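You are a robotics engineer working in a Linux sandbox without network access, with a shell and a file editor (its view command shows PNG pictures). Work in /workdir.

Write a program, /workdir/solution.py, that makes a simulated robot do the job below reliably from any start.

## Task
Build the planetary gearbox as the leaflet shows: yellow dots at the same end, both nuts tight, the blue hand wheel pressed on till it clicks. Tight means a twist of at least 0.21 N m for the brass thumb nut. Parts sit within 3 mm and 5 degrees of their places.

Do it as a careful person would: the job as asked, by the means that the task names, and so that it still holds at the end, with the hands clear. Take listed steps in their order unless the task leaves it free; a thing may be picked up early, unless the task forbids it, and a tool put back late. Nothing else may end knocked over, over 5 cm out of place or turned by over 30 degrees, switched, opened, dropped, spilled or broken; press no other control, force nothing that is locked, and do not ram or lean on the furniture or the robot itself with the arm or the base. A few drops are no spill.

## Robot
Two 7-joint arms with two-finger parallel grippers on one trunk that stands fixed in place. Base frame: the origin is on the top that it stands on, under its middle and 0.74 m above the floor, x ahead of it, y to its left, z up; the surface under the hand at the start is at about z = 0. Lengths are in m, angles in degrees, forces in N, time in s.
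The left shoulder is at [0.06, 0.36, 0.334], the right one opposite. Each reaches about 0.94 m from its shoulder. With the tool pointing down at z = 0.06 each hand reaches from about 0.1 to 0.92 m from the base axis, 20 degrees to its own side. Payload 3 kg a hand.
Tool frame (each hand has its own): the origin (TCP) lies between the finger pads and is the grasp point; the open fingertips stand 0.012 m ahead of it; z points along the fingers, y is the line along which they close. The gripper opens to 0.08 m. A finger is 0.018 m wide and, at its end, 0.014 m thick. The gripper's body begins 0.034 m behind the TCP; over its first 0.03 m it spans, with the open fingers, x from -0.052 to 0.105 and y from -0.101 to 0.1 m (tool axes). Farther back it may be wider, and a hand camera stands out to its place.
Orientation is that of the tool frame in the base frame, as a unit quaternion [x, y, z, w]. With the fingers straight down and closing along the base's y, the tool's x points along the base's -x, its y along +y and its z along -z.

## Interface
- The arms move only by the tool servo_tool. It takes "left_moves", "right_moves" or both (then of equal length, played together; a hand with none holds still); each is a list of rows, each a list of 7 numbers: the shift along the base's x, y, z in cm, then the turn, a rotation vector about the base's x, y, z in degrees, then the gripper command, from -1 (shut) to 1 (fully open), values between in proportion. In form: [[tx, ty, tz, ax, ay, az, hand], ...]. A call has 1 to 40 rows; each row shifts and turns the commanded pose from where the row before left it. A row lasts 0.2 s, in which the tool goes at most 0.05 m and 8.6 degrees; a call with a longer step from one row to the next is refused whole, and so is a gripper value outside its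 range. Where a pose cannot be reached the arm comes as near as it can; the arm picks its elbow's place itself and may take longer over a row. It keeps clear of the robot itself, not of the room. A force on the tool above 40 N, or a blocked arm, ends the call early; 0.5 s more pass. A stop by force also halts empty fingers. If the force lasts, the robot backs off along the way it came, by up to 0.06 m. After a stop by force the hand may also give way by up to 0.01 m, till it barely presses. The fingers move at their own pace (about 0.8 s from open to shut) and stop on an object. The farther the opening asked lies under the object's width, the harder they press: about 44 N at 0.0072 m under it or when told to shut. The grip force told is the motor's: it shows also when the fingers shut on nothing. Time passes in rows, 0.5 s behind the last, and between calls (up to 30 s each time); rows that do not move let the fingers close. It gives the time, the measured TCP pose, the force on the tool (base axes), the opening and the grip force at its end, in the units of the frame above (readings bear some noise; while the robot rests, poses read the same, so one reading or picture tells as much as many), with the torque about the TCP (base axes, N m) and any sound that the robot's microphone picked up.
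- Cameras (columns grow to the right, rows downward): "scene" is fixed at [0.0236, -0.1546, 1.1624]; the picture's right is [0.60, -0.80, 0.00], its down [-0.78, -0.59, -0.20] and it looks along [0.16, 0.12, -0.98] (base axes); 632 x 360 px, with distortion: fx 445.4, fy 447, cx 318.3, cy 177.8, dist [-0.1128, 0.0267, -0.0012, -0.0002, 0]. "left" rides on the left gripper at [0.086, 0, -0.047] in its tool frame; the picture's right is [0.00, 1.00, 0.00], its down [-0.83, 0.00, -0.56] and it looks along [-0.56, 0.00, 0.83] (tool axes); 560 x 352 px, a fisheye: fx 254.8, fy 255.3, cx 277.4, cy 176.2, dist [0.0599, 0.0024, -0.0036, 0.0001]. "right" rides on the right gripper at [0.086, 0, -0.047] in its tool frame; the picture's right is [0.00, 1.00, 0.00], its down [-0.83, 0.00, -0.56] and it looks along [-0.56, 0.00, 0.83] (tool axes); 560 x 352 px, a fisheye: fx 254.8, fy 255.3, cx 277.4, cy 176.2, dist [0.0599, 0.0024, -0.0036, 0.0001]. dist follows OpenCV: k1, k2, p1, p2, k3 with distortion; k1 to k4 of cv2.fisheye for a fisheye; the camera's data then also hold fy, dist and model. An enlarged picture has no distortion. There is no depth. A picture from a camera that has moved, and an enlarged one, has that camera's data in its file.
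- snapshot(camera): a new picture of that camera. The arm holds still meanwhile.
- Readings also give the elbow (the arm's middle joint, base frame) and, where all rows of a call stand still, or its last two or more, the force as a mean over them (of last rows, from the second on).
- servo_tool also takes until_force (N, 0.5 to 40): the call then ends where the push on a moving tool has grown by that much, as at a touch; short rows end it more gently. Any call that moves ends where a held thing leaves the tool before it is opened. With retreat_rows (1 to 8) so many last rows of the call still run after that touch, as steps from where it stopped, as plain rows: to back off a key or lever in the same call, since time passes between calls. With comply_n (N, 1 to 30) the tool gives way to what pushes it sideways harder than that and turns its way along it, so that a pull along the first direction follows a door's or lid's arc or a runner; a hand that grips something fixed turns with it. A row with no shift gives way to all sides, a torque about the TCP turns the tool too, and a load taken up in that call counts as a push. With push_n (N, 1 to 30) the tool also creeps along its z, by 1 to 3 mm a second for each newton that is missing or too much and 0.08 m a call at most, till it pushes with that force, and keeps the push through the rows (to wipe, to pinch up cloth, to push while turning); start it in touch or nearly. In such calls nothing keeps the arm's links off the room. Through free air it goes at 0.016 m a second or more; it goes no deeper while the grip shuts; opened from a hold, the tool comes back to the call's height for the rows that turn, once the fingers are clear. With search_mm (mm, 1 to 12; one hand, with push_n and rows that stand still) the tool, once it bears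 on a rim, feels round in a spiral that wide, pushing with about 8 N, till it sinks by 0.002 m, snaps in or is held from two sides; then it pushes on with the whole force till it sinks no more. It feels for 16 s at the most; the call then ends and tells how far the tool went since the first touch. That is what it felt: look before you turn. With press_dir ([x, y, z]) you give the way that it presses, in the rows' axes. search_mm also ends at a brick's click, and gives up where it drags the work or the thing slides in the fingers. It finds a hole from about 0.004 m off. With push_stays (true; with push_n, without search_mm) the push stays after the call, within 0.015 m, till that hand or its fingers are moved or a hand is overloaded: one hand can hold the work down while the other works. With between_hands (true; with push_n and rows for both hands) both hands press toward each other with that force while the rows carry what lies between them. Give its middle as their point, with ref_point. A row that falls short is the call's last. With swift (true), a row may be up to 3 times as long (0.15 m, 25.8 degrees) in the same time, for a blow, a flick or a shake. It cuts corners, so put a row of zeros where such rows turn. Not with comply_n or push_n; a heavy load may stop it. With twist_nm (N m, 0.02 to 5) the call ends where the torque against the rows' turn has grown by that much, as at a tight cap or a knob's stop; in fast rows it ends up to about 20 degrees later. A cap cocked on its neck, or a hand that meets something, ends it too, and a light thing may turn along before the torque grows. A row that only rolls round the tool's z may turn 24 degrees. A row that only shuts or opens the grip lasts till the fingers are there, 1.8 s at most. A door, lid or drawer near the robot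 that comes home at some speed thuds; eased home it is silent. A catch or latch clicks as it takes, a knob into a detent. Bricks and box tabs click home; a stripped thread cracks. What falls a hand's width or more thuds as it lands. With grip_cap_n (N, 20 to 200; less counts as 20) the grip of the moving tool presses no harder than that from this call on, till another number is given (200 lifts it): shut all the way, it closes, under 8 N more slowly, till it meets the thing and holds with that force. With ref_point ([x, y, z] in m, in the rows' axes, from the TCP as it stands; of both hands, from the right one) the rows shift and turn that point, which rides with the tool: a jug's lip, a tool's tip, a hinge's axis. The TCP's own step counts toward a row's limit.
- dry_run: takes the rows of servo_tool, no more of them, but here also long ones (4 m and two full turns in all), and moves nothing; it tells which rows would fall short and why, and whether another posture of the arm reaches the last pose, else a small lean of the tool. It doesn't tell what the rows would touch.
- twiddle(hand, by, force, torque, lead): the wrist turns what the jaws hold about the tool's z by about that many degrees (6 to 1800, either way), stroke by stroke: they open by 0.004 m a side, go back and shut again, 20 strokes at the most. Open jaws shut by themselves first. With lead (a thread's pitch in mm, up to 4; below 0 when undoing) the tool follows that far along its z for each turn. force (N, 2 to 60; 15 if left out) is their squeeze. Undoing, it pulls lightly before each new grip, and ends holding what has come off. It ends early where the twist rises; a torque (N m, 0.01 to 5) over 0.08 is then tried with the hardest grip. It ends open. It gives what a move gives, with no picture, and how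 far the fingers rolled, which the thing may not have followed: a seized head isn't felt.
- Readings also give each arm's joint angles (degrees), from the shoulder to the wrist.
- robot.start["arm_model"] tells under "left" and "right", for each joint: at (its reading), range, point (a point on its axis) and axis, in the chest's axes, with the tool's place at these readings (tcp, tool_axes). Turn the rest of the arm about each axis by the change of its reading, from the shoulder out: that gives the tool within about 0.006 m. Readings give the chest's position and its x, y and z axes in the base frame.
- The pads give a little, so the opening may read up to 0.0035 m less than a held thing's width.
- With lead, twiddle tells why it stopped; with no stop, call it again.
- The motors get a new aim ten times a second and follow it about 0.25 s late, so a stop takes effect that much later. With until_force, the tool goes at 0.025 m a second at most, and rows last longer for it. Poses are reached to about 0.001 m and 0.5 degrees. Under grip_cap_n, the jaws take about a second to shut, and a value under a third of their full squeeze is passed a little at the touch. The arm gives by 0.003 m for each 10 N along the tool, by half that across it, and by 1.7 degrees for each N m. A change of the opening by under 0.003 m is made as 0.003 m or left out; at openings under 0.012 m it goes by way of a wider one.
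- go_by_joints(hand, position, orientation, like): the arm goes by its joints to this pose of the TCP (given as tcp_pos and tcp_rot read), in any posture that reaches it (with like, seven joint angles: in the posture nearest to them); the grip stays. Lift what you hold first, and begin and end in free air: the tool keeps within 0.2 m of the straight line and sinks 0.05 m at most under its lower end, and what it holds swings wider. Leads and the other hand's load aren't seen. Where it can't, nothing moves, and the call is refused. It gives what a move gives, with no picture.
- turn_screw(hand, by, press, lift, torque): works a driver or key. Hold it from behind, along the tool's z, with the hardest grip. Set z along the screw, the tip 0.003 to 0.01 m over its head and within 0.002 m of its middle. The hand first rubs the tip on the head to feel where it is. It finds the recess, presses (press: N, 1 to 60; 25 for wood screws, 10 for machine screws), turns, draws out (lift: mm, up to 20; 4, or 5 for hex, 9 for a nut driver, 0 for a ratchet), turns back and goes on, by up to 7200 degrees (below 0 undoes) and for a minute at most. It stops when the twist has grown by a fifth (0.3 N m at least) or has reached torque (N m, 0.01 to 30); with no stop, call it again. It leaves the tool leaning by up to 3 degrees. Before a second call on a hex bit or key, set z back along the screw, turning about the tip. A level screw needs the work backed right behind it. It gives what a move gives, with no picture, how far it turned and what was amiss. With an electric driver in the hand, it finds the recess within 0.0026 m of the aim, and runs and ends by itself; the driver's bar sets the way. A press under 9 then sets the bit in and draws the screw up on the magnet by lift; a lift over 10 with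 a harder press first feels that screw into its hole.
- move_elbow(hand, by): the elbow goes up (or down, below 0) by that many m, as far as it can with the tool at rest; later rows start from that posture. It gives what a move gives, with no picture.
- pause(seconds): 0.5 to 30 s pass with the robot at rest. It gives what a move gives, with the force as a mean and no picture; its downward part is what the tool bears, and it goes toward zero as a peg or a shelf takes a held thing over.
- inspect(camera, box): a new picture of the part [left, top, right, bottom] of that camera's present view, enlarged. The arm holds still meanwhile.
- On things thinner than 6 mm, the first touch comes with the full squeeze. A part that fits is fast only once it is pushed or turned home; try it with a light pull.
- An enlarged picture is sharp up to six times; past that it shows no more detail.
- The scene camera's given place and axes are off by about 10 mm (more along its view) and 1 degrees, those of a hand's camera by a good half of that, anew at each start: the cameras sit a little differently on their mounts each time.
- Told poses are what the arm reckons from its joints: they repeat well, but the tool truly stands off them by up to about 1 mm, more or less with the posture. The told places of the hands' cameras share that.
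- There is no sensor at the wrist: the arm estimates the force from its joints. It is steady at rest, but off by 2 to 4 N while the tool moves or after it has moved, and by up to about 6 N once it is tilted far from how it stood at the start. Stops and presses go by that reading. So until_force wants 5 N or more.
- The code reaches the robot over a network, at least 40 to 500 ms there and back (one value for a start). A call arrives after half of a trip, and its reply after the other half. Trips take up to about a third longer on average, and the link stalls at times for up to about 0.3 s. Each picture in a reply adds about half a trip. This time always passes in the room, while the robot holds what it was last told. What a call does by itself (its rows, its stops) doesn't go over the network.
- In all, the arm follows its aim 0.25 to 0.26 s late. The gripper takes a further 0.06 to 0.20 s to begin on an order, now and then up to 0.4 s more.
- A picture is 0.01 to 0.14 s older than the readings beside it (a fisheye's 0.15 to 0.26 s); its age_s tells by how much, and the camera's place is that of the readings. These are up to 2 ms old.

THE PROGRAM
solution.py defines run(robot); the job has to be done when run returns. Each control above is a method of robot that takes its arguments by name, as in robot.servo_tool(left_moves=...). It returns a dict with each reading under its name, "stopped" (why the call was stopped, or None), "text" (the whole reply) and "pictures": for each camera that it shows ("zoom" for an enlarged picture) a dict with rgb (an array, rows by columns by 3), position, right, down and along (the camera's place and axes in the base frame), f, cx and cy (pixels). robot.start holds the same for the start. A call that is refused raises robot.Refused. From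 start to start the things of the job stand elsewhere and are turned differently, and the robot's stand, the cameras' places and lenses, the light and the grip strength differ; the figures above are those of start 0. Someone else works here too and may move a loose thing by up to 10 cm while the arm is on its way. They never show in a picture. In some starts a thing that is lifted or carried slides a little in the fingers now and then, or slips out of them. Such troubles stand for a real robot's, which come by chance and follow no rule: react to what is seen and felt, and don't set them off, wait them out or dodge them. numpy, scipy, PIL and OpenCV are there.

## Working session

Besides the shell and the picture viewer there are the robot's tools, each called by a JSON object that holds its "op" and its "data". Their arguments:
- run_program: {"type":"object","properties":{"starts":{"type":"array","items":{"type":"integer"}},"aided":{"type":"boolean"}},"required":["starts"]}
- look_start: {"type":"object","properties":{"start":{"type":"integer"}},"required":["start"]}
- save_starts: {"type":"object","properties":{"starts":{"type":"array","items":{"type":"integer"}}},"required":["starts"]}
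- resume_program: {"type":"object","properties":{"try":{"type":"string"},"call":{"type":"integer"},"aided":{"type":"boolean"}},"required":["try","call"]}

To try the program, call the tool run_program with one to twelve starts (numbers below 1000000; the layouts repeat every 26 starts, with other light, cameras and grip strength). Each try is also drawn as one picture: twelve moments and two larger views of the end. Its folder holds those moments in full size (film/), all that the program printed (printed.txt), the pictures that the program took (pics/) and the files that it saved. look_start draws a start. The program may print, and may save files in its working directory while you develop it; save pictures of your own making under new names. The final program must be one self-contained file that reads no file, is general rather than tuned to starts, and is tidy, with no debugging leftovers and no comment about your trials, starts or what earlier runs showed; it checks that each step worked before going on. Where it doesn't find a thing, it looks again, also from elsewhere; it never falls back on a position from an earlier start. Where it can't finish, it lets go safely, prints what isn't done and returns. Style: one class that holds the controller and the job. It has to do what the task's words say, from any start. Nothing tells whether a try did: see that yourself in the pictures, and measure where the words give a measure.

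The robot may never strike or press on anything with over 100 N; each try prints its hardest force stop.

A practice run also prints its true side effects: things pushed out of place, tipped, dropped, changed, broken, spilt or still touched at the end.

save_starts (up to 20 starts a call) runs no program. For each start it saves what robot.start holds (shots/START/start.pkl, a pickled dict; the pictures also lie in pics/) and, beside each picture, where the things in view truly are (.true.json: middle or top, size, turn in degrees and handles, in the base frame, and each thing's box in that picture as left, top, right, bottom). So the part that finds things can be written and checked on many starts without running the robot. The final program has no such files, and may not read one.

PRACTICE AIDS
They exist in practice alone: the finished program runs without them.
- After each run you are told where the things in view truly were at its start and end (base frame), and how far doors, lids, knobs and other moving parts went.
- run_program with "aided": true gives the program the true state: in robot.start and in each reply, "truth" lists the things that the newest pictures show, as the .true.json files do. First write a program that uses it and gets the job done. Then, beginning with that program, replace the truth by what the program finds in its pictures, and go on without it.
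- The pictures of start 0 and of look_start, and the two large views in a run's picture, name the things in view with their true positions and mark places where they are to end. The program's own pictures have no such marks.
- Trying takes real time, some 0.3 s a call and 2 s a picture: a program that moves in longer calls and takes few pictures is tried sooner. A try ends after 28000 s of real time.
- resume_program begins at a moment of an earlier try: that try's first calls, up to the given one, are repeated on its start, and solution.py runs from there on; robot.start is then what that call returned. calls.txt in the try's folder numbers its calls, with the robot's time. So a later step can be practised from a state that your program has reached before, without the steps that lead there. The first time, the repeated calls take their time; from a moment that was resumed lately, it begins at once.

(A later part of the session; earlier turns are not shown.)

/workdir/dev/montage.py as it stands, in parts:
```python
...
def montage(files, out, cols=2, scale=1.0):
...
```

```bash
cd /workdir; cat src/b_motion.py
```

```text
class GearboxBuilder:
    """The controller of both arms, and the job."""

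    def __init__(self, robot):
        self.robot = robot
        self.now = robot.start
        self.random = np.random.default_rng(0)
        self.arms = {hand: self.arm_of(hand) for hand in HANDS}
        self.loose = []      # parts seen on the table
        self.fitted = []     # (kind, pose on the base) of what is built
        self.base = None
        self.bare = np.zeros(MAP_SHAPE, bool)
        self.clutter = None  # signed distance to whatever is neither bare table nor a part
        self.wall_x, self.wall_y = 0.70, -0.52

    # ------------------------------------------------------------ kinematics

    def arm_of(self, hand):
        """Link lengths, camera and state of one arm."""
        model = self.now['arm_model'][hand]
        points = np.array(model['point'] + [model['tcp']]) + self.now['chest position']
        axes, signs, links = np.eye(3), [], []
        for i, name in enumerate(JOINT_AXES):
            signs.append(np.sign(axes[:, 'xyz'.index(name)] @ model['axis'][i]))
            axes = axes @ turn(name, signs[i] * model['at'][i])
            links.append(axes.T @ (points[i + 1] - points[i]))
        lens = self.now['pictures'][hand]
        offset = (lens['position'] - self.now[hand + '_tcp_pos']) @ self.camera_axes(lens) @ CAMERA_TURN.T
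        return SimpleNamespace(
            shoulder=points[0], signs=np.array(signs), links=np.array(links), limits=np.array(model['range']),
            tool=axes.T @ np.array(model['tool_axes']).T, lens=lens, told_mount=frame(offset, CAMERA_TURN),
            mount=frame(offset, CAMERA_TURN), calibrated=False, aim=self.tool(hand), opening=0.08, load=None)

    def tool(self, hand):
        return frame(self.now[hand + '_tcp_pos'], Rotation.from_quat(self.now[hand + '_tcp_rot']).as_matrix())

    def joints(self, hand):
        return np.array(self.now[hand + '_joint angles'])

    def link_poses(self, hand, joints):
        """Poses of the seven links and the tool, for rows of joint angles."""
        arm = self.arms[hand]
        angles = np.atleast_2d(joints) * arm.signs
        axes, point, poses = np.eye(3), arm.shoulder, []
        for i, name in enumerate(JOINT_AXES):
            axes = axes @ turn(name, angles[:, i])
            poses.append(frame(point, axes))
            point = point + axes @ arm.links[i]
        return np.stack(poses + [frame(point, axes @ arm.tool)], 1)

    def solutions(self, hand, pose):
        """All postures that reach a tool pose, for a fine sweep of the last joint."""
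        arm = self.arms[hand]
        upper, fore = arm.links[1] + arm.links[2], arm.links[3] + arm.links[4]
        roll = np.arange(*arm.limits[6], 2.0) * arm.signs[6]
        flange = pose[:3, :3] @ arm.tool.T
        wrist = flange @ turn('z', -roll)
        span = pose[:3, 3] - flange @ arm.links[6] - wrist @ arm.links[5] - arm.shoulder
        a, b = length(upper), length(fore)
        with np.errstate(invalid='ignore', divide='ignore'):
            elbow = np.degrees(np.arccos((length(span) ** 2 - a * a - b * b) / (2 * a * b))
                               + np.arctan2(upper[0], upper[2]) - np.arctan2(fore[0], fore[2]))
            bend = turn('y', elbow)
            own, span, pin = unit(upper + bend @ fore), unit(span), wrist[:, :, 1]
            along, slant = (bend[:, :, 2] * own).sum(1), (pin * span).sum(1)
            across = pin - slant[:, None] * span
            swing = np.arccos(-along * slant / (np.sqrt(1 - along ** 2) * length(across)))[:, None]
            own_side, across, found = unit(bend[:, :, 2] - along[:, None] * own), unit(across), []
            for way in (1, -1):
                side = np.cos(swing) * across + way * np.sin(swing) * np.cross(span, across)
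                top = (np.stack([span, side, np.cross(span, side)], 2)
                       @ np.stack([own, own_side, np.cross(own, own_side)], 1))
                rest = transposed(top @ bend) @ wrist
                for flip in (1, -1):
                    found.append(np.c_[np.degrees(np.c_[
                        np.arctan2(flip * top[:, 1, 2], flip * top[:, 0, 2]), flip * np.arccos(top[:, 2, 2]),
                        np.arctan2(flip * top[:, 2, 1], -flip * top[:, 2, 0]), np.radians(elbow),
                        np.arctan2(-rest[:, 0, 1], rest[:, 1, 1]), np.arctan2(-rest[:, 2, 0], rest[:, 2, 2])]), roll])
            middle = arm.limits.mean(1)
            joints = (np.concatenate(found) * arm.signs - middle + 180) % 360 - 180 + middle
            return joints[self.limit_room(hand, joints) > 1.5]

    def limit_room(self, hand, joints):
        limits = self.arms[hand].limits
        return np.minimum(joints - limits[:, 0], limits[:, 1] - joints).min(-1)

    # ------------------------------------------------------------ clearance

    @staticmethod
    def other(hand):
        return HANDS[1 - HANDS.index(hand)]

    @staticmethod
    def hand_points(opening):
        finger = FINGER_POINTS + [0, opening / 2, 0]
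        return np.concatenate([BODY_POINTS, finger, finger * [1, -1, 1]])

    @staticmethod
    def columns_of(kind, pose):
        """The columns of a part that stands at a pose."""
        columns = PARTS[kind].columns
        feet = carry(pose, columns[:, [0, 1, 3]])
        return np.c_[feet[:, :2], columns[:, 2], feet[:, 2], feet[:, 2] + columns[:, 4] - columns[:, 3]]

    def columns(self, without=None):
        """The columns of all known parts."""
        things = [(part.kind, part.pose) for part in self.loose if part is not without]
        if self.base is not None:
            things += [('base', self.base)] + [(kind, self.base @ seat) for kind, seat in self.fitted]
        return np.concatenate([np.empty((0, 5))] + [self.columns_of(*thing) for thing in things])

    def ball_centres(self, poses):
        links = poses[:, ARM_LINKS]
        return np.einsum('nkij,kj->nki', links[..., :3, :3], ARM_BALLS[:, 1:4]) + links[..., :3, 3]

    def robot_balls(self, hand, other_joints=None):
        """Balls that cover what this hand's arm must keep off: mast, feet and the other arm."""
        other = self.other(hand)
        poses = self.link_poses(other, self.joints(other) if other_joints is None else other_joints)
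        gripper = carry(poses[0, 7], np.array([[0, -0.06, -0.03], [0, 0, -0.03], [0, 0.06, -0.03], [0.07, 0, -0.06]]))
        feet = [FOOT_BALLS + [*self.arms[side].shoulder[:2], 0, 0] for side in HANDS]
        return np.concatenate([MAST_BALLS, np.c_[self.ball_centres(poses)[0], ARM_BALLS[:, 4]],
                               np.c_[gripper, np.full(4, 0.055)], *feet])

    @staticmethod
    def ball_gap(points, radii, balls):
        """Least gap between balls and each row of points."""
        flat = points.reshape(-1, 3)
        reach = balls[:, 3:] + np.max(radii) + 0.06
        balls = balls[((balls[:, :3] > flat.min(0) - reach) & (balls[:, :3] < flat.max(0) + reach)).all(1)]
        if not len(balls):
            return np.full(len(points), 0.06)
        return ((cdist(flat, balls[:, :3]) - balls[:, 3]).min(1).reshape(points.shape[:2]) - radii).min(1)

    @staticmethod
    def column_gap(points, radii, columns):
        """Least gap between columns, taken as reaching down to the table, and each row of points."""
        flat = points.reshape(-1, 3)
        reach = np.max(radii) + 0.04
        low, high = flat.min(0) - reach, flat.max(0) + reach
        columns = columns[((columns[:, :2] + columns[:, 2:3] > low[:2]) & (columns[:, :2] - columns[:, 2:3] < high[:2])).all(1)
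                          & (columns[:, 4] > low[2])]
        if not len(columns):
            return np.full(len(points), 0.04)
        beside, above = cdist(flat[:, :2], columns[:, :2]) - columns[:, 2], flat[:, 2:] - columns[:, 4]
        gap = np.where((beside > 0) & (above > 0), np.hypot(beside, above), np.maximum(beside, above))
        return (gap.min(1).reshape(points.shape[:2]) - radii).min(1)

    def room_gap(self, points, radii):
        """Least gap between the walls or the clutter on the table and each row of points."""
        x, y, z = np.moveaxis(points, -1, 0)
        gap = np.minimum(np.minimum(self.wall_x - x, x + 0.45), y - self.wall_y)
        if self.clutter is None:
            outside, height = 0.48 - x, 0.0
            gap = np.minimum(gap, z - 0.12)
        else:
            cells = (points[..., :2].reshape(-1, 2) - MAP_CORNER).T / MAP_CELL
            outside, height = ndimage.map_coordinates(self.clutter, cells, order=1, mode='nearest').reshape(z.shape), 0.07
        over = np.maximum((z - height + 1.4 * outside) / 1.72, z - 0.28)
        return (np.minimum(gap, np.maximum(outside, over)) - radii).min(1)

    def hand_gap(self, hand, poses, opening, columns, other_joints=None):
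        """Gaps of the gripper at some poses: to the parts, and to the room and the robot."""
        points = carry(poses, self.hand_points(opening))
        table = points[:, :len(BODY_POINTS), 2].min(1)
        robot = self.ball_gap(points, 0, self.robot_balls(hand, other_joints))
        return np.minimum(self.column_gap(points, 0, columns), table), np.minimum(self.room_gap(points, 0), robot)

    def arm_gap(self, hand, joints, other_joints=None):
        """Gap of the arm's links to the room, the parts and the rest of the robot."""
        centres, radii = self.ball_centres(self.link_poses(hand, joints)), ARM_BALLS[:, 4]
        moving, outer, inner = ARM_LINKS > 1, ARM_LINKS > 3, ARM_LINKS < 2
        own = length(centres[:, outer, None] - centres[:, None, inner]) - radii[outer, None] - radii[inner]
        return np.min([self.room_gap(centres[:, moving], radii[moving]), own.min((1, 2)),
                       self.ball_gap(centres[:, moving], radii[moving], self.robot_balls(hand, other_joints)),
                       self.column_gap(centres[:, outer], radii[outer], self.columns()) + 0.02,
                       (centres[..., 2] - radii).min(1) - 0.02], 0)

    def travel_gap(self, hand, joints):
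        """Gap of the whole arm and its load in free air."""
        arm = self.arms[hand]
        tools = self.link_poses(hand, joints)[:, 7]
        points = self.hand_points(arm.opening)[::3]
        if arm.load:
            columns = PARTS[arm.load.kind].columns
            rim = columns[:, None, [0, 1, 3]] + columns[:, None, 2:3] * heading(np.arange(0, 360, 30))
            points = np.r_[points, carry(arm.load.pose, rim.reshape(-1, 3))]
        points = carry(tools, points)
        return np.min([self.arm_gap(hand, joints), self.room_gap(points, 0), points[..., 2].min(1) - 0.02,
                       self.ball_gap(points, 0, self.robot_balls(hand)),
                       self.column_gap(points, 0, self.columns())], 0)

    # ------------------------------------------------------------ planning

    def posture(self, hand, poses, other_joints=None):
        """The best (cost, joints) at the first pose from which the arm can follow the others, or None."""
        first = trail = cost = None
        for pose in poses:
            joints = self.solutions(hand, pose)
            joints = joints[(joints[:, 5] < 140) & (joints[:, 3] > 32)]
            if len(joints):
                gap = self.arm_gap(hand, joints, other_joints)
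                joints, gap = joints[gap > 0.008], gap[gap > 0.008]
            if not len(joints):
                return None
            strain = (np.clip(1 - self.limit_room(hand, joints) / 20, 0, 1) ** 2
                      + 2 * np.clip(1 - gap / 0.05, 0, 1) ** 2 + np.clip(1 - joints[:, 3] / 70, 0, 1))
            if first is None:
                first, trail = joints, joints
                cost = (strain + length(joints[:, [0, 2, 4]] * [0.3, 1, 1]) / 150
                        + length(joints - self.joints(hand)) / 500)
                continue
            steps = cdist(trail, joints)
            nearest, fits = steps.argmin(1), steps.min(1) < 40
            if not fits.any():
                return None
            first, trail, cost = first[fits], joints[nearest][fits], (cost + strain[nearest] / len(poses))[fits]
        return cost.min(), first[cost.argmin()]

    def way_is_free(self, hand, a, b):
        count = int(np.abs(b - a).max() / 2.5) + 3
        gap = self.travel_gap(hand, np.linspace(a, b, count))
        tips = self.link_poses(hand, np.linspace(a, b, count))[:, 7, :3, 3]
        straight = length(np.cross(tips - tips[0], unit(tips[-1] - tips[0]))).max() < 0.17
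        wanted = np.minimum(0.02, np.minimum(gap[0] + 0.15 * length(tips - tips[0]),
                                             gap[-1] + 0.15 * length(tips - tips[-1])) - 0.004)
        return (gap > wanted).all() and straight and tips[:, 2].min() > tips[[0, -1], 2].min() - 0.04

    def route(self, hand, goal, direct=True):
        """Postures that lead to the goal through free air, or None."""
        start = self.joints(hand)
        if direct and self.way_is_free(hand, start, goal):
            return [goal]
        from_start, to_goal = [[start]], [[goal]]
        for attempt in range(160):
            spread = min(attempt / 60, 1.0)
            ends = [side[self.random.integers(len(side))][-1] for side in (from_start, to_goal)]
            share = 0.5 + spread * self.random.uniform(-0.5, 0.5)
            via = ends[0] + share * (ends[1] - ends[0]) + spread * self.random.normal(0, 20, 7) * (attempt % 2)
            if not attempt % 2:
                tips = self.link_poses(hand, [*ends, via])[:, 7]
                place = tips[0, :3, 3] + share * (tips[1, :3, 3] - tips[0, :3, 3]) + spread * self.random.normal(0, 0.08, 3)
                place[2] = tips[:2, 2, 3].min() + 0.02 + 0.3 * spread * self.random.random()
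                options = self.solutions(hand, frame(place, tips[2, :3, :3]))
                if not len(options):
                    continue
                via = options[length(options - via).argmin()]
            if self.limit_room(hand, via) < 3 or via[3] < 32 or self.travel_gap(hand, via)[0] < 0.02:
                continue
            links = []
            for side in (from_start, to_goal):
                nearest = sorted(side, key=lambda way: length(way[-1] - via) + 60 * len(way))[:2]
                way = next((way for way in nearest if self.way_is_free(hand, way[-1], via)), None)
                if way:
                    links.append(way + [via])
                    side.append(links[-1])
            if len(links) == 2:
                return links[0][1:] + links[1][-2::-1]
        return None

    # ------------------------------------------------------------ moving

    def take_reply(self, hand, reply):
        """Keeps a move's readings, and tells why it was stopped, if it was."""
        self.now = reply
        if reply['stopped']:
            self.arms[hand].aim = self.tool(hand)
        return reply['stopped']

    def travel(self, hand, goal):
        """Takes the arm through free air to a posture."""
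        for attempt in range(3):
            if np.abs(goal - self.joints(hand)).max() < 0.5:
                return True
            route = self.route(hand, goal, direct=attempt == 0)
            if route is None:
                return False
            try:
                for joints in route:
                    pose = self.link_poses(hand, joints)[0, 7]
                    reply = self.robot.go_by_joints(
                        hand=hand, position=pose[:3, 3].tolist(), like=joints.tolist(),
                        orientation=Rotation.from_matrix(pose[:3, :3]).as_quat().tolist())
                    self.arms[hand].aim = pose
                    if self.take_reply(hand, reply):
                        return False
                return True
            except self.robot.Refused:
                continue
        return False

    def rows(self, hand, pose, speed=0.15):
        """Rows that take the commanded pose straight to another."""
        arm = self.arms[hand]
        shift = pose[:3, 3] - arm.aim[:3, 3]
        twist = Rotation.from_matrix(pose[:3, :3] @ arm.aim[:3, :3].T).as_rotvec(degrees=True)
        count = int(np.clip(np.ceil(max(length(shift) / (0.2 * speed), length(twist) / 8)), 1, 36))
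        return [[*(100 * shift / count).tolist(), *(twist / count).tolist(), arm.opening / 0.04 - 1]] * count

    def still(self, hand, count):
        return [[0] * 6 + [self.arms[hand].opening / 0.04 - 1]] * count

    def servo(self, hand, rows, **options):
        """Plays rows, and tells why they were stopped, if they were."""
        arm = self.arms[hand]
        for row in rows:
            arm.aim = frame(arm.aim[:3, 3] + np.array(row[:3]) / 100,
                            Rotation.from_rotvec(row[3:6], degrees=True).as_matrix() @ arm.aim[:3, :3])
        return self.take_reply(hand, self.robot.servo_tool(**{hand + '_moves': rows}, **options))

    def move(self, hand, pose, speed=0.15, rest=0, **options):
        return self.servo(hand, self.rows(hand, pose, speed) + self.still(hand, rest), **options)

    def park(self, hand):
        return np.abs(self.joints(hand) - PARKED).max() < 8 or self.travel(hand, PARKED)
```

```bash
cd /workdir; cat src/c_vision.py; cat solution.py
```

```text
    # ------------------------------------------------------------ pictures

    @staticmethod
    def camera_axes(picture):
        return np.c_[picture['right'], picture['down'], picture['along']]

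    def pixels(self, hand, tool, points):
        """Where points lie in the whole (fisheye) picture of a hand's camera."""
        lens = self.arms[hand].lens
        seen = carry(inverse(tool @ self.arms[hand].mount), points)
        off = np.arctan2(length(seen[..., :2]), seen[..., 2])
        off = off * np.polyval([*lens['dist'][3::-1], 1], np.minimum(off, 1.4) ** 2)
        return off[..., None] * unit(seen[..., :2]) * [lens['f'], lens['fy']] + [lens['cx'], lens['cy']]

    def look(self, hand, centre, radius):
        """An enlarged picture of a ball of space."""
        arm, tool = self.arms[hand], self.tool(hand)
        size = np.array(arm.lens['rgb'].shape[1::-1])
        middle = self.pixels(hand, tool, np.array([centre]))[0]
        half = np.clip(arm.lens['f'] * np.arctan2(radius, length((tool @ arm.mount)[:3, 3] - centre)), 40, 150)
        middle = np.clip(middle, [half + 30, half], size - [half + 30, half])
        reply = self.robot.inspect(camera=hand, box=[int(v) for v in (*(middle - half), *(middle + half))])
        picture = reply['pictures']['zoom']
        tool = frame(picture['position'], self.camera_axes(picture)) @ inverse(arm.told_mount)
        return SimpleNamespace(hand=hand, tool=tool, rgb=picture['rgb'].astype(np.float32), f=picture['f'],
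                               centre=np.array([picture['cx'], picture['cy']]), opening=self.now[hand + '_width'])

    def camera(self, view):
        return view.tool @ self.arms[view.hand].mount

    def project(self, view, points):
        seen = carry(inverse(self.camera(view)), points)
        return view.f * seen[..., :2] / np.maximum(seen[..., 2:], 0.01) + view.centre

    def on_level(self, view, pixel, z):
        """The point at height z that a pixel shows."""
        camera = self.camera(view)
        ray = camera[:3, :3] @ [*((pixel - view.centre) / view.f), 1]
        return camera[:3, 3] + ray * (z - camera[2, 3]) / min(ray[2], -0.05)

    def scale(self, view, point):
        """Pixels to the metre at a point."""
        return view.f / max(carry(inverse(self.camera(view)), point[None])[0, 2], 0.02)

    @staticmethod
    def sample(image, pixels, outside=0.0):
        pixels = pixels.astype(np.float32)
        return cv2.remap(image, pixels[..., 0], pixels[..., 1], cv2.INTER_LINEAR, borderValue=[outside] * 4)

    @staticmethod
    def slopes(image, blur):
        """Edge directions as doubled angles, of length one at a clear edge and zero on plain ground."""
        smooth = cv2.GaussianBlur(image, (0, 0), blur)
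        u, v = cv2.Sobel(smooth, -1, 1, 0), cv2.Sobel(smooth, -1, 0, 1)
        uu, vv, uv = (u * u).sum(2), (v * v).sum(2), (u * v).sum(2)
        floor = 8 * np.nanmedian((uu + vv)[::3, ::3]) + 20
        return np.nan_to_num(np.dstack([uu - vv, 2 * uv]) / (uu + vv + floor)[..., None])

    def from_above(self, view, z, corner, cell, cells):
        """The picture laid onto the level z, with x along its rows; NaN where it shows nothing."""
        grid = lattice(corner[0] + cell * np.arange(cells[0]), corner[1] + cell * np.arange(cells[1]), [z])
        middle = self.on_level(view, np.array(view.rgb.shape[1::-1]) / 2, z)
        smooth = cv2.GaussianBlur(view.rgb, (0, 0), max(0.4 * cell * self.scale(view, middle), 0.3))
        return self.sample(smooth, self.project(view, grid).reshape(*cells, 2), np.nan)

    # ------------------------------------------------------------ fitting shapes

    def visible_edges(self, view, kind, pose, blockers=()):
        """The edge samples of a part that this view can show."""
        edges, eye = PARTS[kind].edges, self.camera(view)[:3, 3]
        points = carry(pose, edges[:, :3])
        rays = eye - points
        facing = (np.cross(edges[:, 3:6], [0, 0, 1]) @ pose[:3, :3].T * rays).sum(1)
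        pixels = self.project(view, points)
        keep = ((edges[:, 6] * facing >= 0) & (pixels > 4).all(1)
                & (pixels < np.array(view.rgb.shape[1::-1]) - 5).all(1))
        tips = carry(view.tool, np.array([[0, s * (view.opening / 2 + y), z] for s in (-1, 1)
                                          for y, z in ((0.009, 0.003), (0.016, -0.015))]))
        fingers = np.c_[tips[:, :2], np.full(4, 0.0105), tips[:, 2] - 0.01, tips[:, 2] + 0.01]
        own = self.columns_of(kind, pose) + [0, 0, -0.0008, 0.0005, -0.0005]
        for x, y, radius, foot, top in np.concatenate([own[own[:, 4] > own[:, 3] + 0.012], fingers, *blockers]):
            enter, leave = [np.clip((z - points[:, 2]) / rays[:, 2], 0, 1) for z in (foot, top)]
            away = [x, y] - points[:, :2]
            nearest = np.clip((away * rays[:, :2]).sum(1) / (length(rays[:, :2]) ** 2 + 1e-12), enter, leave)
            keep &= (leave <= enter) | (length(away - nearest[:, None] * rays[:, :2]) > radius)
        return edges[keep]

    def outline(self, view, edges, pose):
        """Pixels and normals of edge samples."""
        pixels = self.project(view, carry(pose, edges[:, :3]))
        along = unit(self.project(view, carry(pose, edges[:, :3] + 1e-4 * edges[:, 3:6])) - pixels)
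        return pixels, along[:, ::-1] * [1, -1]

    def search(self, view, kind, guesses, reach, grain, blockers=()):
        """Slides each guess over the picture by up to reach, and gives the pose whose edges fit best."""
        middle = carry(guesses[0], PARTS[kind].edges[:, :3]).mean(0)
        scale = self.scale(view, middle)
        step = max(grain * scale, 1.0)
        slopes = self.slopes(view.rgb, step)
        shifts = lattice(*[step * np.arange(-int(reach * scale / step), int(reach * scale / step) + 1)] * 2)
        best, found = -1.0, guesses[0]
        for guess in guesses:
            edges = self.visible_edges(view, kind, guess, blockers)
            if len(edges) < 12:
                continue
            pixels, normals = self.outline(view, edges, guess)
            doubled = np.c_[normals[:, 0] ** 2 - normals[:, 1] ** 2, 2 * normals.prod(1)]
            scores = (self.sample(slopes, shifts[:, None] + pixels) * doubled).sum((1, 2)) / (len(edges) + 20)
            if scores.max() > best:
                middle = carry(guess, edges[:, :3]).mean(0)
                target = self.on_level(view, self.project(view, middle[None])[0] + shifts[scores.argmax()], middle[2])
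                best, found = scores.max(), shifted(guess, target - middle)
        return found

    def edge_offsets(self, view, pixels, normals, width):
        """How far along each normal the nearest clear edge lies, and how clear it is."""
        steps = np.arange(-width - 1.5, width + 1.6, 0.5)
        points = pixels[:, None] + steps[:, None] * normals[:, None]
        along = normals[:, None, ::-1] * [1, -1]
        profile = np.mean([self.sample(view.rgb, points + k * along) for k in (-3, -1.5, 0, 1.5, 3)], 0)
        slope, steps = length(profile[:, 3:] - profile[:, :-3]), (steps[3:] + steps[:-3]) / 2
        peaks = (slope[:, 1:-1] >= slope[:, :-2]) & (slope[:, 1:-1] > slope[:, 2:])
        best = (peaks * slope[:, 1:-1] * np.exp(-(steps[1:-1] / width) ** 2)).argmax(1)
        rows = np.arange(len(pixels))
        before, peak, after = (slope[rows, best + k] for k in range(3))
        offsets = steps[best + 1] + np.clip(0.25 * (before - after) / np.minimum(before - 2 * peak + after, -1e-6), -0.5, 0.5)
        noise = np.median(length(view.rgb[::4, 2::4][:, :-1] - view.rgb[::4, ::4][:, :-1])) * 0.45 + 0.5
        return offsets, np.clip(peak / noise / 3 - 0.5, 0, 1) * peaks[rows, best]

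    def refine(self, view, kind, pose, spread, prior=None, blockers=(), width=1.5 * MM):
        """Fits a pose to the picture's edges.

        spread tells how far (m and degrees, on the part's axes) it may lie from the prior.
        Gives the pose, the share of the edges that were found and the weight matrix of the fit.
        """
        prior = pose if prior is None else prior
        stiffness = np.diag(1 / np.r_[spread[:3], np.radians(spread[3:])] ** 2)
        fit = SimpleNamespace(kind=kind, pose=pose, support=0.0, weight=np.zeros((6, 6)))
        scale = self.scale(view, carry(pose, PARTS[kind].edges[:, :3]).mean(0))
        fine = max(1.5, 0.3 * MM * scale)
        for reach in np.geomspace(max(width * scale, fine), fine, 5):
            edges = self.visible_edges(view, kind, fit.pose, blockers)
            if len(edges) < 12:
                return fit
            pixels, normals = self.outline(view, edges, fit.pose)
            offsets, clear = self.edge_offsets(view, pixels, normals, reach)
            slopes = np.stack([((self.project(view, carry(nudged(fit.pose, step), edges[:, :3])) - pixels)
                                * normals).sum(1) / 1e-5 for step in 1e-5 * np.eye(6)], 1)
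            step, strayed = np.zeros(6), difference(prior, fit.pose)
            for _ in range(4):
                misses = (offsets - slopes @ step) / (reach / 2)
                weights = clear / (1 + misses ** 2) ** 2 / reach ** 2
                fit.weight = slopes.T @ (weights[:, None] * slopes)
                step = np.linalg.solve(fit.weight + stiffness, slopes.T @ (weights * offsets) - stiffness @ strayed)
            fit.pose = nudged(fit.pose, step)
            fit.support = np.mean(clear * (np.abs(misses) < 1.2))
        return fit

import sys,time,pickle; sys.path.insert(0,'/workdir/dev')
from gb import *
class T(GearboxBuilder):
    def viewpoint(self, hand, point, distance):
        yaw, lean = lattice(np.arange(-180, 180, 20), (34, 20, 6, -8)).T
        poses = pointing_down([0, 0, 0], yaw, lean)
        poses = shifted(poses, point - carry(poses @ self.arms[hand].mount, np.array([[0, 0, distance]]))[:, 0])
        room = np.minimum(*self.hand_gap(hand, poses, 0.08, self.columns()))
        options = []
        for i in np.argsort((34 - lean) / 30 + np.abs(yaw) / 200):
            if room[i] > 0.03:
                found = self.posture(hand, [poses[i]])
                if found: options.append((found[0] + (34 - lean[i]) / 60, i, found[1]))
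            if len(options) > 15: break
        options.sort(key=lambda o:o[0])
        for c,i,q in options[:4]:
            t=time.time(); ok=self.travel(hand,q); print(hand,point,yaw[i],lean[i],q.round(),ok,round(time.time()-t,1))
            if ok: return True
def run(robot):
    b=T(robot); views=[]
    print(b.park('right'),b.park('left'))
    for hand,ys in(('left',(0.33,0.04)),('right',(-0.25,-0.54))):
        for k,y in enumerate(ys):
            for x in (0.17,0.46)[::1-2*k]:
                P=np.array([x,y,0])
                if b.viewpoint(hand,P,.38):
                    b.servo(hand,b.still(hand,1)); v=b.look(hand,P,.23); v.rgb=v.rgb.astype(np.uint8); views.append(v)
        b.park(hand)
    pickle.dump((robot.start,views),open('survey.pkl','wb'))
```

```bash
cd /workdir; cat dev/montage.py; ls runs/011_start0/pics runs/011_start0; cat runs/011_start0/printed.txt; cat runs/011_start0/calls.txt | cut -c1-150; python3 dev/montage.py dev/m.png 4 0.8 runs/011_start0/pics/*zoom*.png
```

```text
import sys, cv2, numpy as np
def montage(files, out, cols=2, scale=1.0):
    ims=[cv2.imread(f) if isinstance(f,str) else f for f in files]
    ims=[cv2.resize(i,None,fx=scale,fy=scale,interpolation=cv2.INTER_CUBIC if scale>1 else cv2.INTER_AREA) for i in ims]
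    h=max(i.shape[0] for i in ims); w=max(i.shape[1] for i in ims)
    rows=(len(ims)+cols-1)//cols
    M=np.zeros((rows*h,cols*w,3),np.uint8)
    for k,i in enumerate(ims):
        M[k//cols*h:k//cols*h+i.shape[0],k%cols*w:k%cols*w+i.shape[1]]=i
    cv2.imwrite(out,M)
if __name__=='__main__':
    montage(sys.argv[4:],sys.argv[1],int(sys.argv[2]),float(sys.argv[3]))
runs/011_start0:
calls.txt
film
film.png
pics
printed.txt
solution.py
survey.pkl

runs/011_start0/pics:
000_left.json
000_left.png
000_right.json
000_right.png
000_scene.json
000_scene.png
007_zoom.json
007_zoom.png
011_zoom.json
011_zoom.png
014_zoom.json
014_zoom.png
018_zoom.json
018_zoom.png
023_zoom.json
023_zoom.png
026_zoom.json
026_zoom.png
030_zoom.json
030_zoom.png
True True
left [0.17 0.33 0.  ] -20.0 34.0 [ 16. -48.   2. 164.  -0.  98.  -3.] True 1.3
left [0.46 0.33 0.  ] -60.0 34.0 [ 24.  -3.  -5. 127. -22.  83. -33.] True 0.9
left [0.46 0.04 0.  ] -40.0 34.0 [ 39.  26.   0.  86.  -1. 102.  -1.] True 0.9
left [0.17 0.04 0.  ] -40.0 34.0 [ 57.  -7.   5. 131.  12.  88.  17.] True 1.1
right [ 0.17 -0.25  0.  ] 40.0 34.0 [ 15. -43.  26. 158.  12.  96. -13.] True 1.4
right [ 0.46 -0.25  0.  ] 40.0 34.0 [ 20.   7.   2. 114. -10.  92. -15.] True 1.0
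right [ 0.46 -0.54  0.  ] -80.0 -8.0 [-22. -26.  22. 158.   3.  45.  77.] True 1.5
1 1.7 s go_by_joints
2 4.4 s go_by_joints
3 6.9 s go_by_joints
4 9.5 s go_by_joints
5 10.3 s servo_tool
6 10.3 s inspect
7 12.7 s go_by_joints
8 13.4 s servo_tool
9 13.5 s inspect
10 15.5 s go_by_joints
11 16.3 s servo_tool
12 16.4 s inspect
13 18.5 s go_by_joints
14 19.2 s servo_tool
15 19.3 s inspect
16 21.9 s go_by_joints
17 24.4 s go_by_joints
18 25.1 s servo_tool
19 25.2 s inspect
20 27.4 s go_by_joints
21 28.2 s servo_tool
22 28.2 s inspect
23 31.2 s go_by_joints
24 32.0 s servo_tool
25 32.0 s inspect
26 35.4 s go_by_joints
```

View /workdir/start0/pics/000_scene.png

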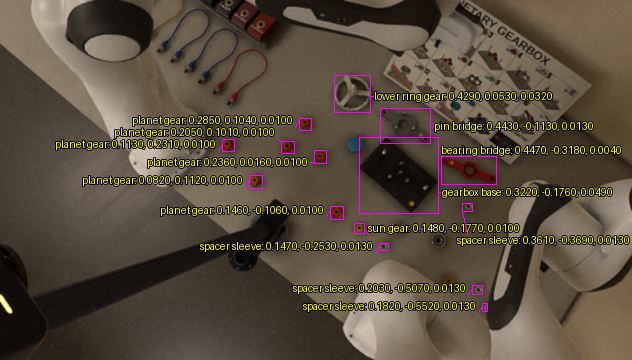

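View /workdir/dev/m.png

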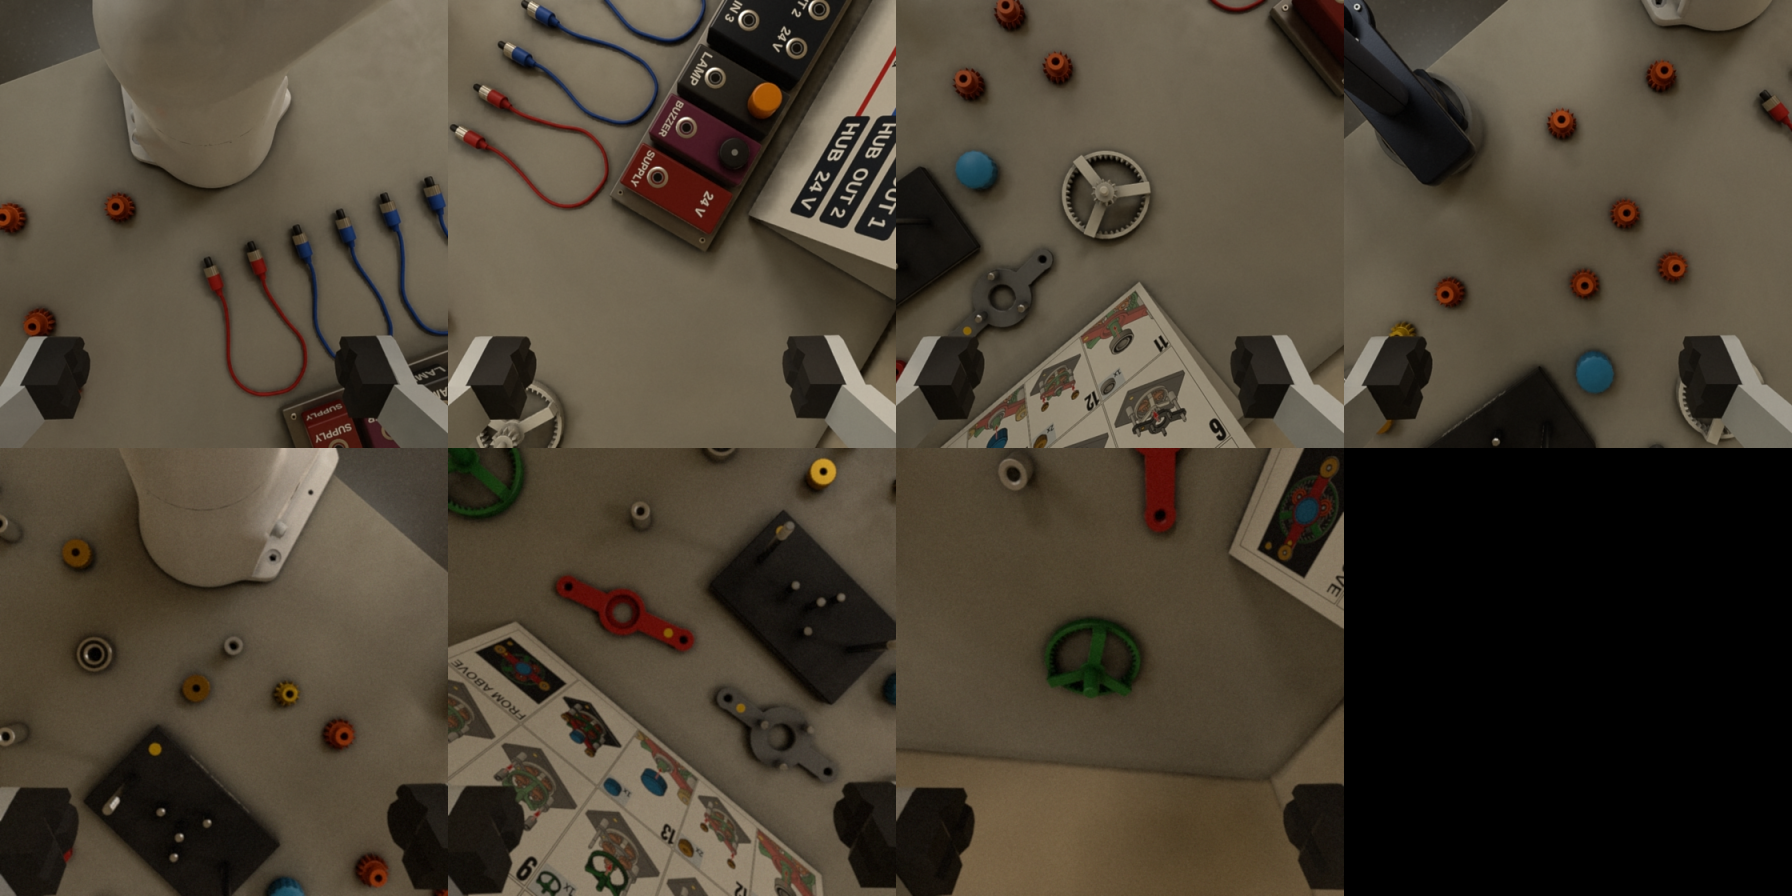

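```bash
cd /workdir; python3 dev/montage.py dev/m.png 5 0.65 runs/011_start10/pics/*zoom*.png runs/011_start18/pics/*zoom*.png; python3 dev/montage.py dev/m2.png 4 0.75 shots/{1,2,3,4,5,6,7,8,9,10,11,12}/pics/000_scene.png; ls shots/1/pics
```

```text
000_left.json
000_left.png
000_left.true.json
000_right.json
000_right.png
000_right.true.json
000_scene.json
000_scene.png
000_scene.true.json
```

View /workdir/dev/m.png

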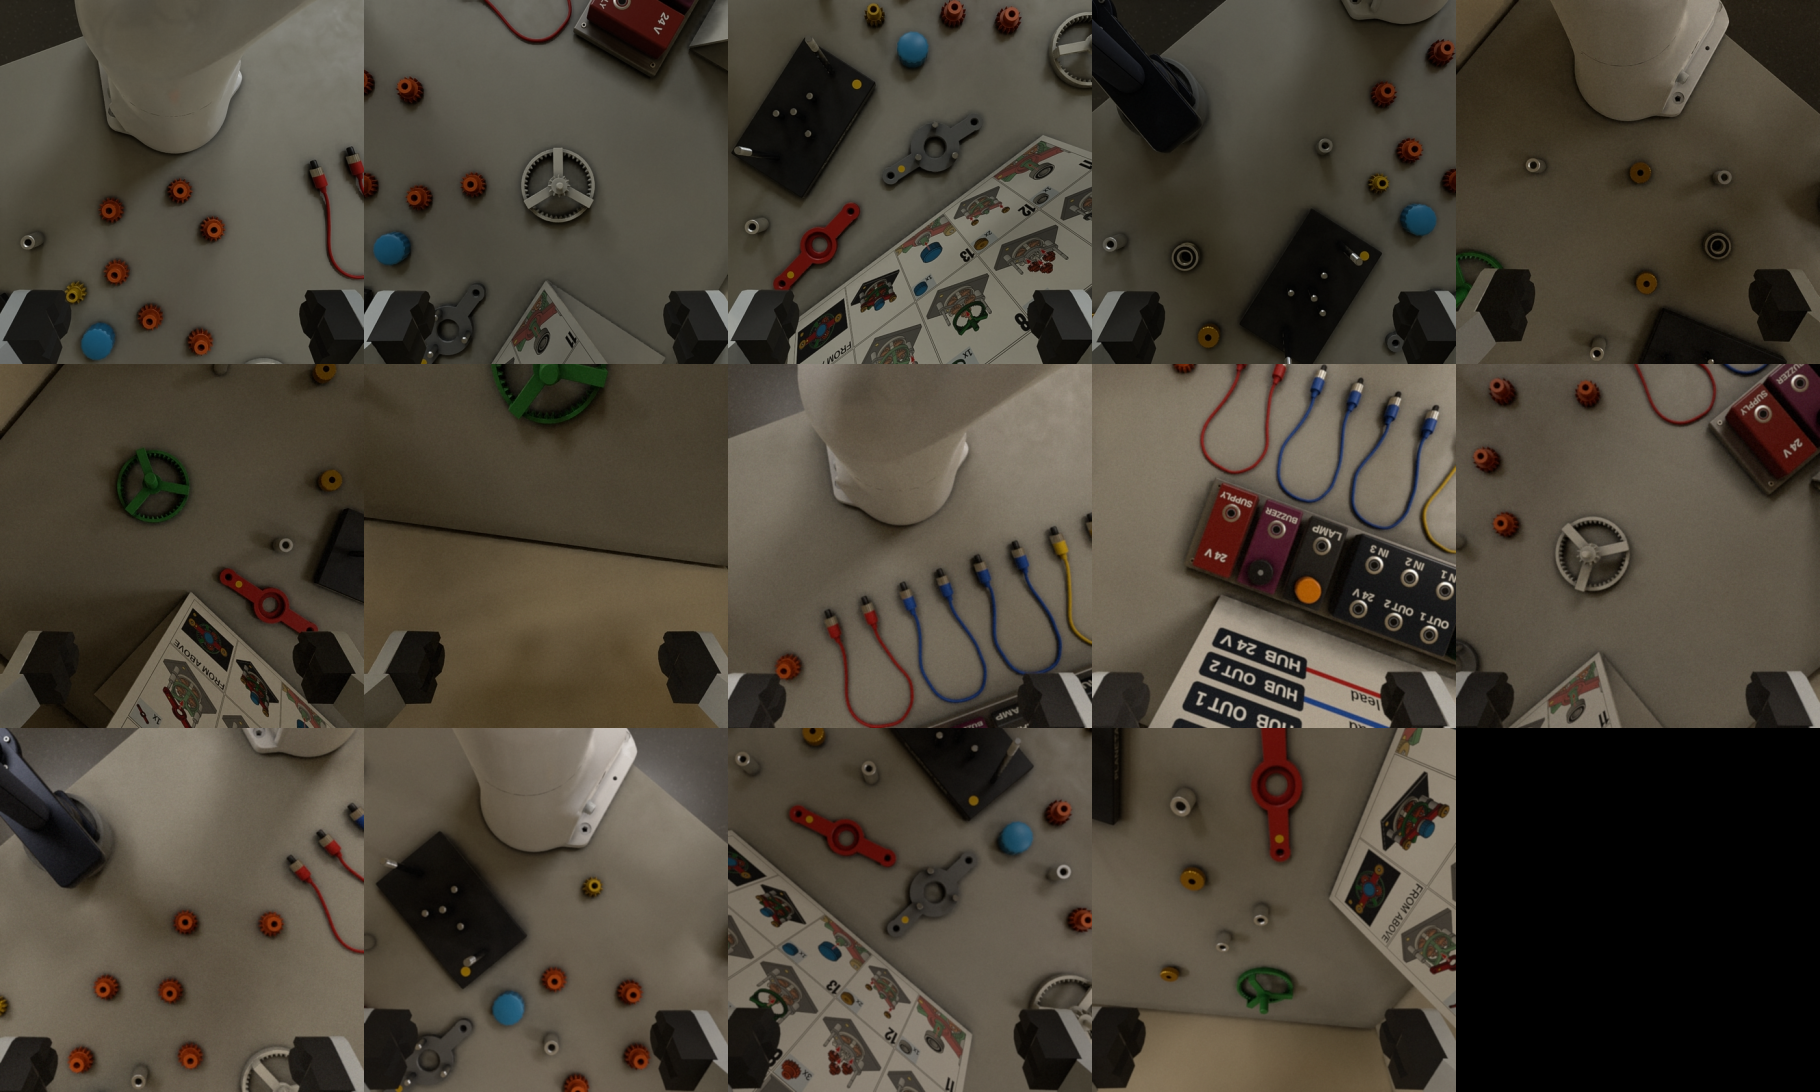

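```bash
cd /workdir; cat > dev/t1.py <<'E'
import sys,pickle,time; sys.path.insert(0,'/workdir/dev')
from gb import *
from montage import montage
ims=[]
for s in (0,10,18):
    start,views=pickle.load(open(f'runs/011_start{s}/survey.pkl','rb'))
    for v in views[1:3]+views[5:7]:
        L=np.log(cv2.GaussianBlur(v.rgb.astype(np.float32),(0,0),2.5)+4)
        c=np.dstack([L[...,0]-L[...,1],L[...,2]-L[...,1]])
        med=np.median(c.reshape(-1,2),0); print(s,v.hand,med.round(2))
        L=np.log(cv2.GaussianBlur(v.rgb.astype(np.float32),(0,0),1.6).mean(2)+10)
        g=np.hypot(cv2.Sobel(L,-1,1,0),cv2.Sobel(L,-1,0,1))/8
        print('  g',np.percentile(g,[25,50]).round(4))
        im=np.dstack([128+(c[...,1]-med[1])*400,np.clip(g*255/0.03,0,255),128+(c[...,0]-med[0])*400])
        ims.append(np.clip(im,0,255).astype(np.uint8))
montage(ims,'dev/m.png',4,0.75)
E
OMP_NUM_THREADS=1 python3 dev/t1.py
```

```text
0 left [ 0.1 -0.2]
  g [0.0018 0.0056]
0 left [ 0.1 -0.2]
  g [0.0018 0.0038]
0 right [ 0.13 -0.23]
  g [0.0044 0.0101]
0 right [ 0.16 -0.31]
  g [0.0032 0.0053]
10 left [ 0.04 -0.14]
  g [0.0015 0.0031]
10 left [ 0.03 -0.14]
  g [0.0027 0.0089]
10 right [ 0.12 -0.26]
  g [0.0035 0.0066]
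10 right [ 0.14 -0.31]
  g [0.0028 0.0045]
18 left [ 0.08 -0.14]
  g [0.0034 0.0098]
18 left [ 0.09 -0.17]
  g [0.0029 0.0051]
18 right [ 0.09 -0.15]
  g [0.0026 0.0071]
18 right [ 0.11 -0.21]
  g [0.0021 0.0042]
```

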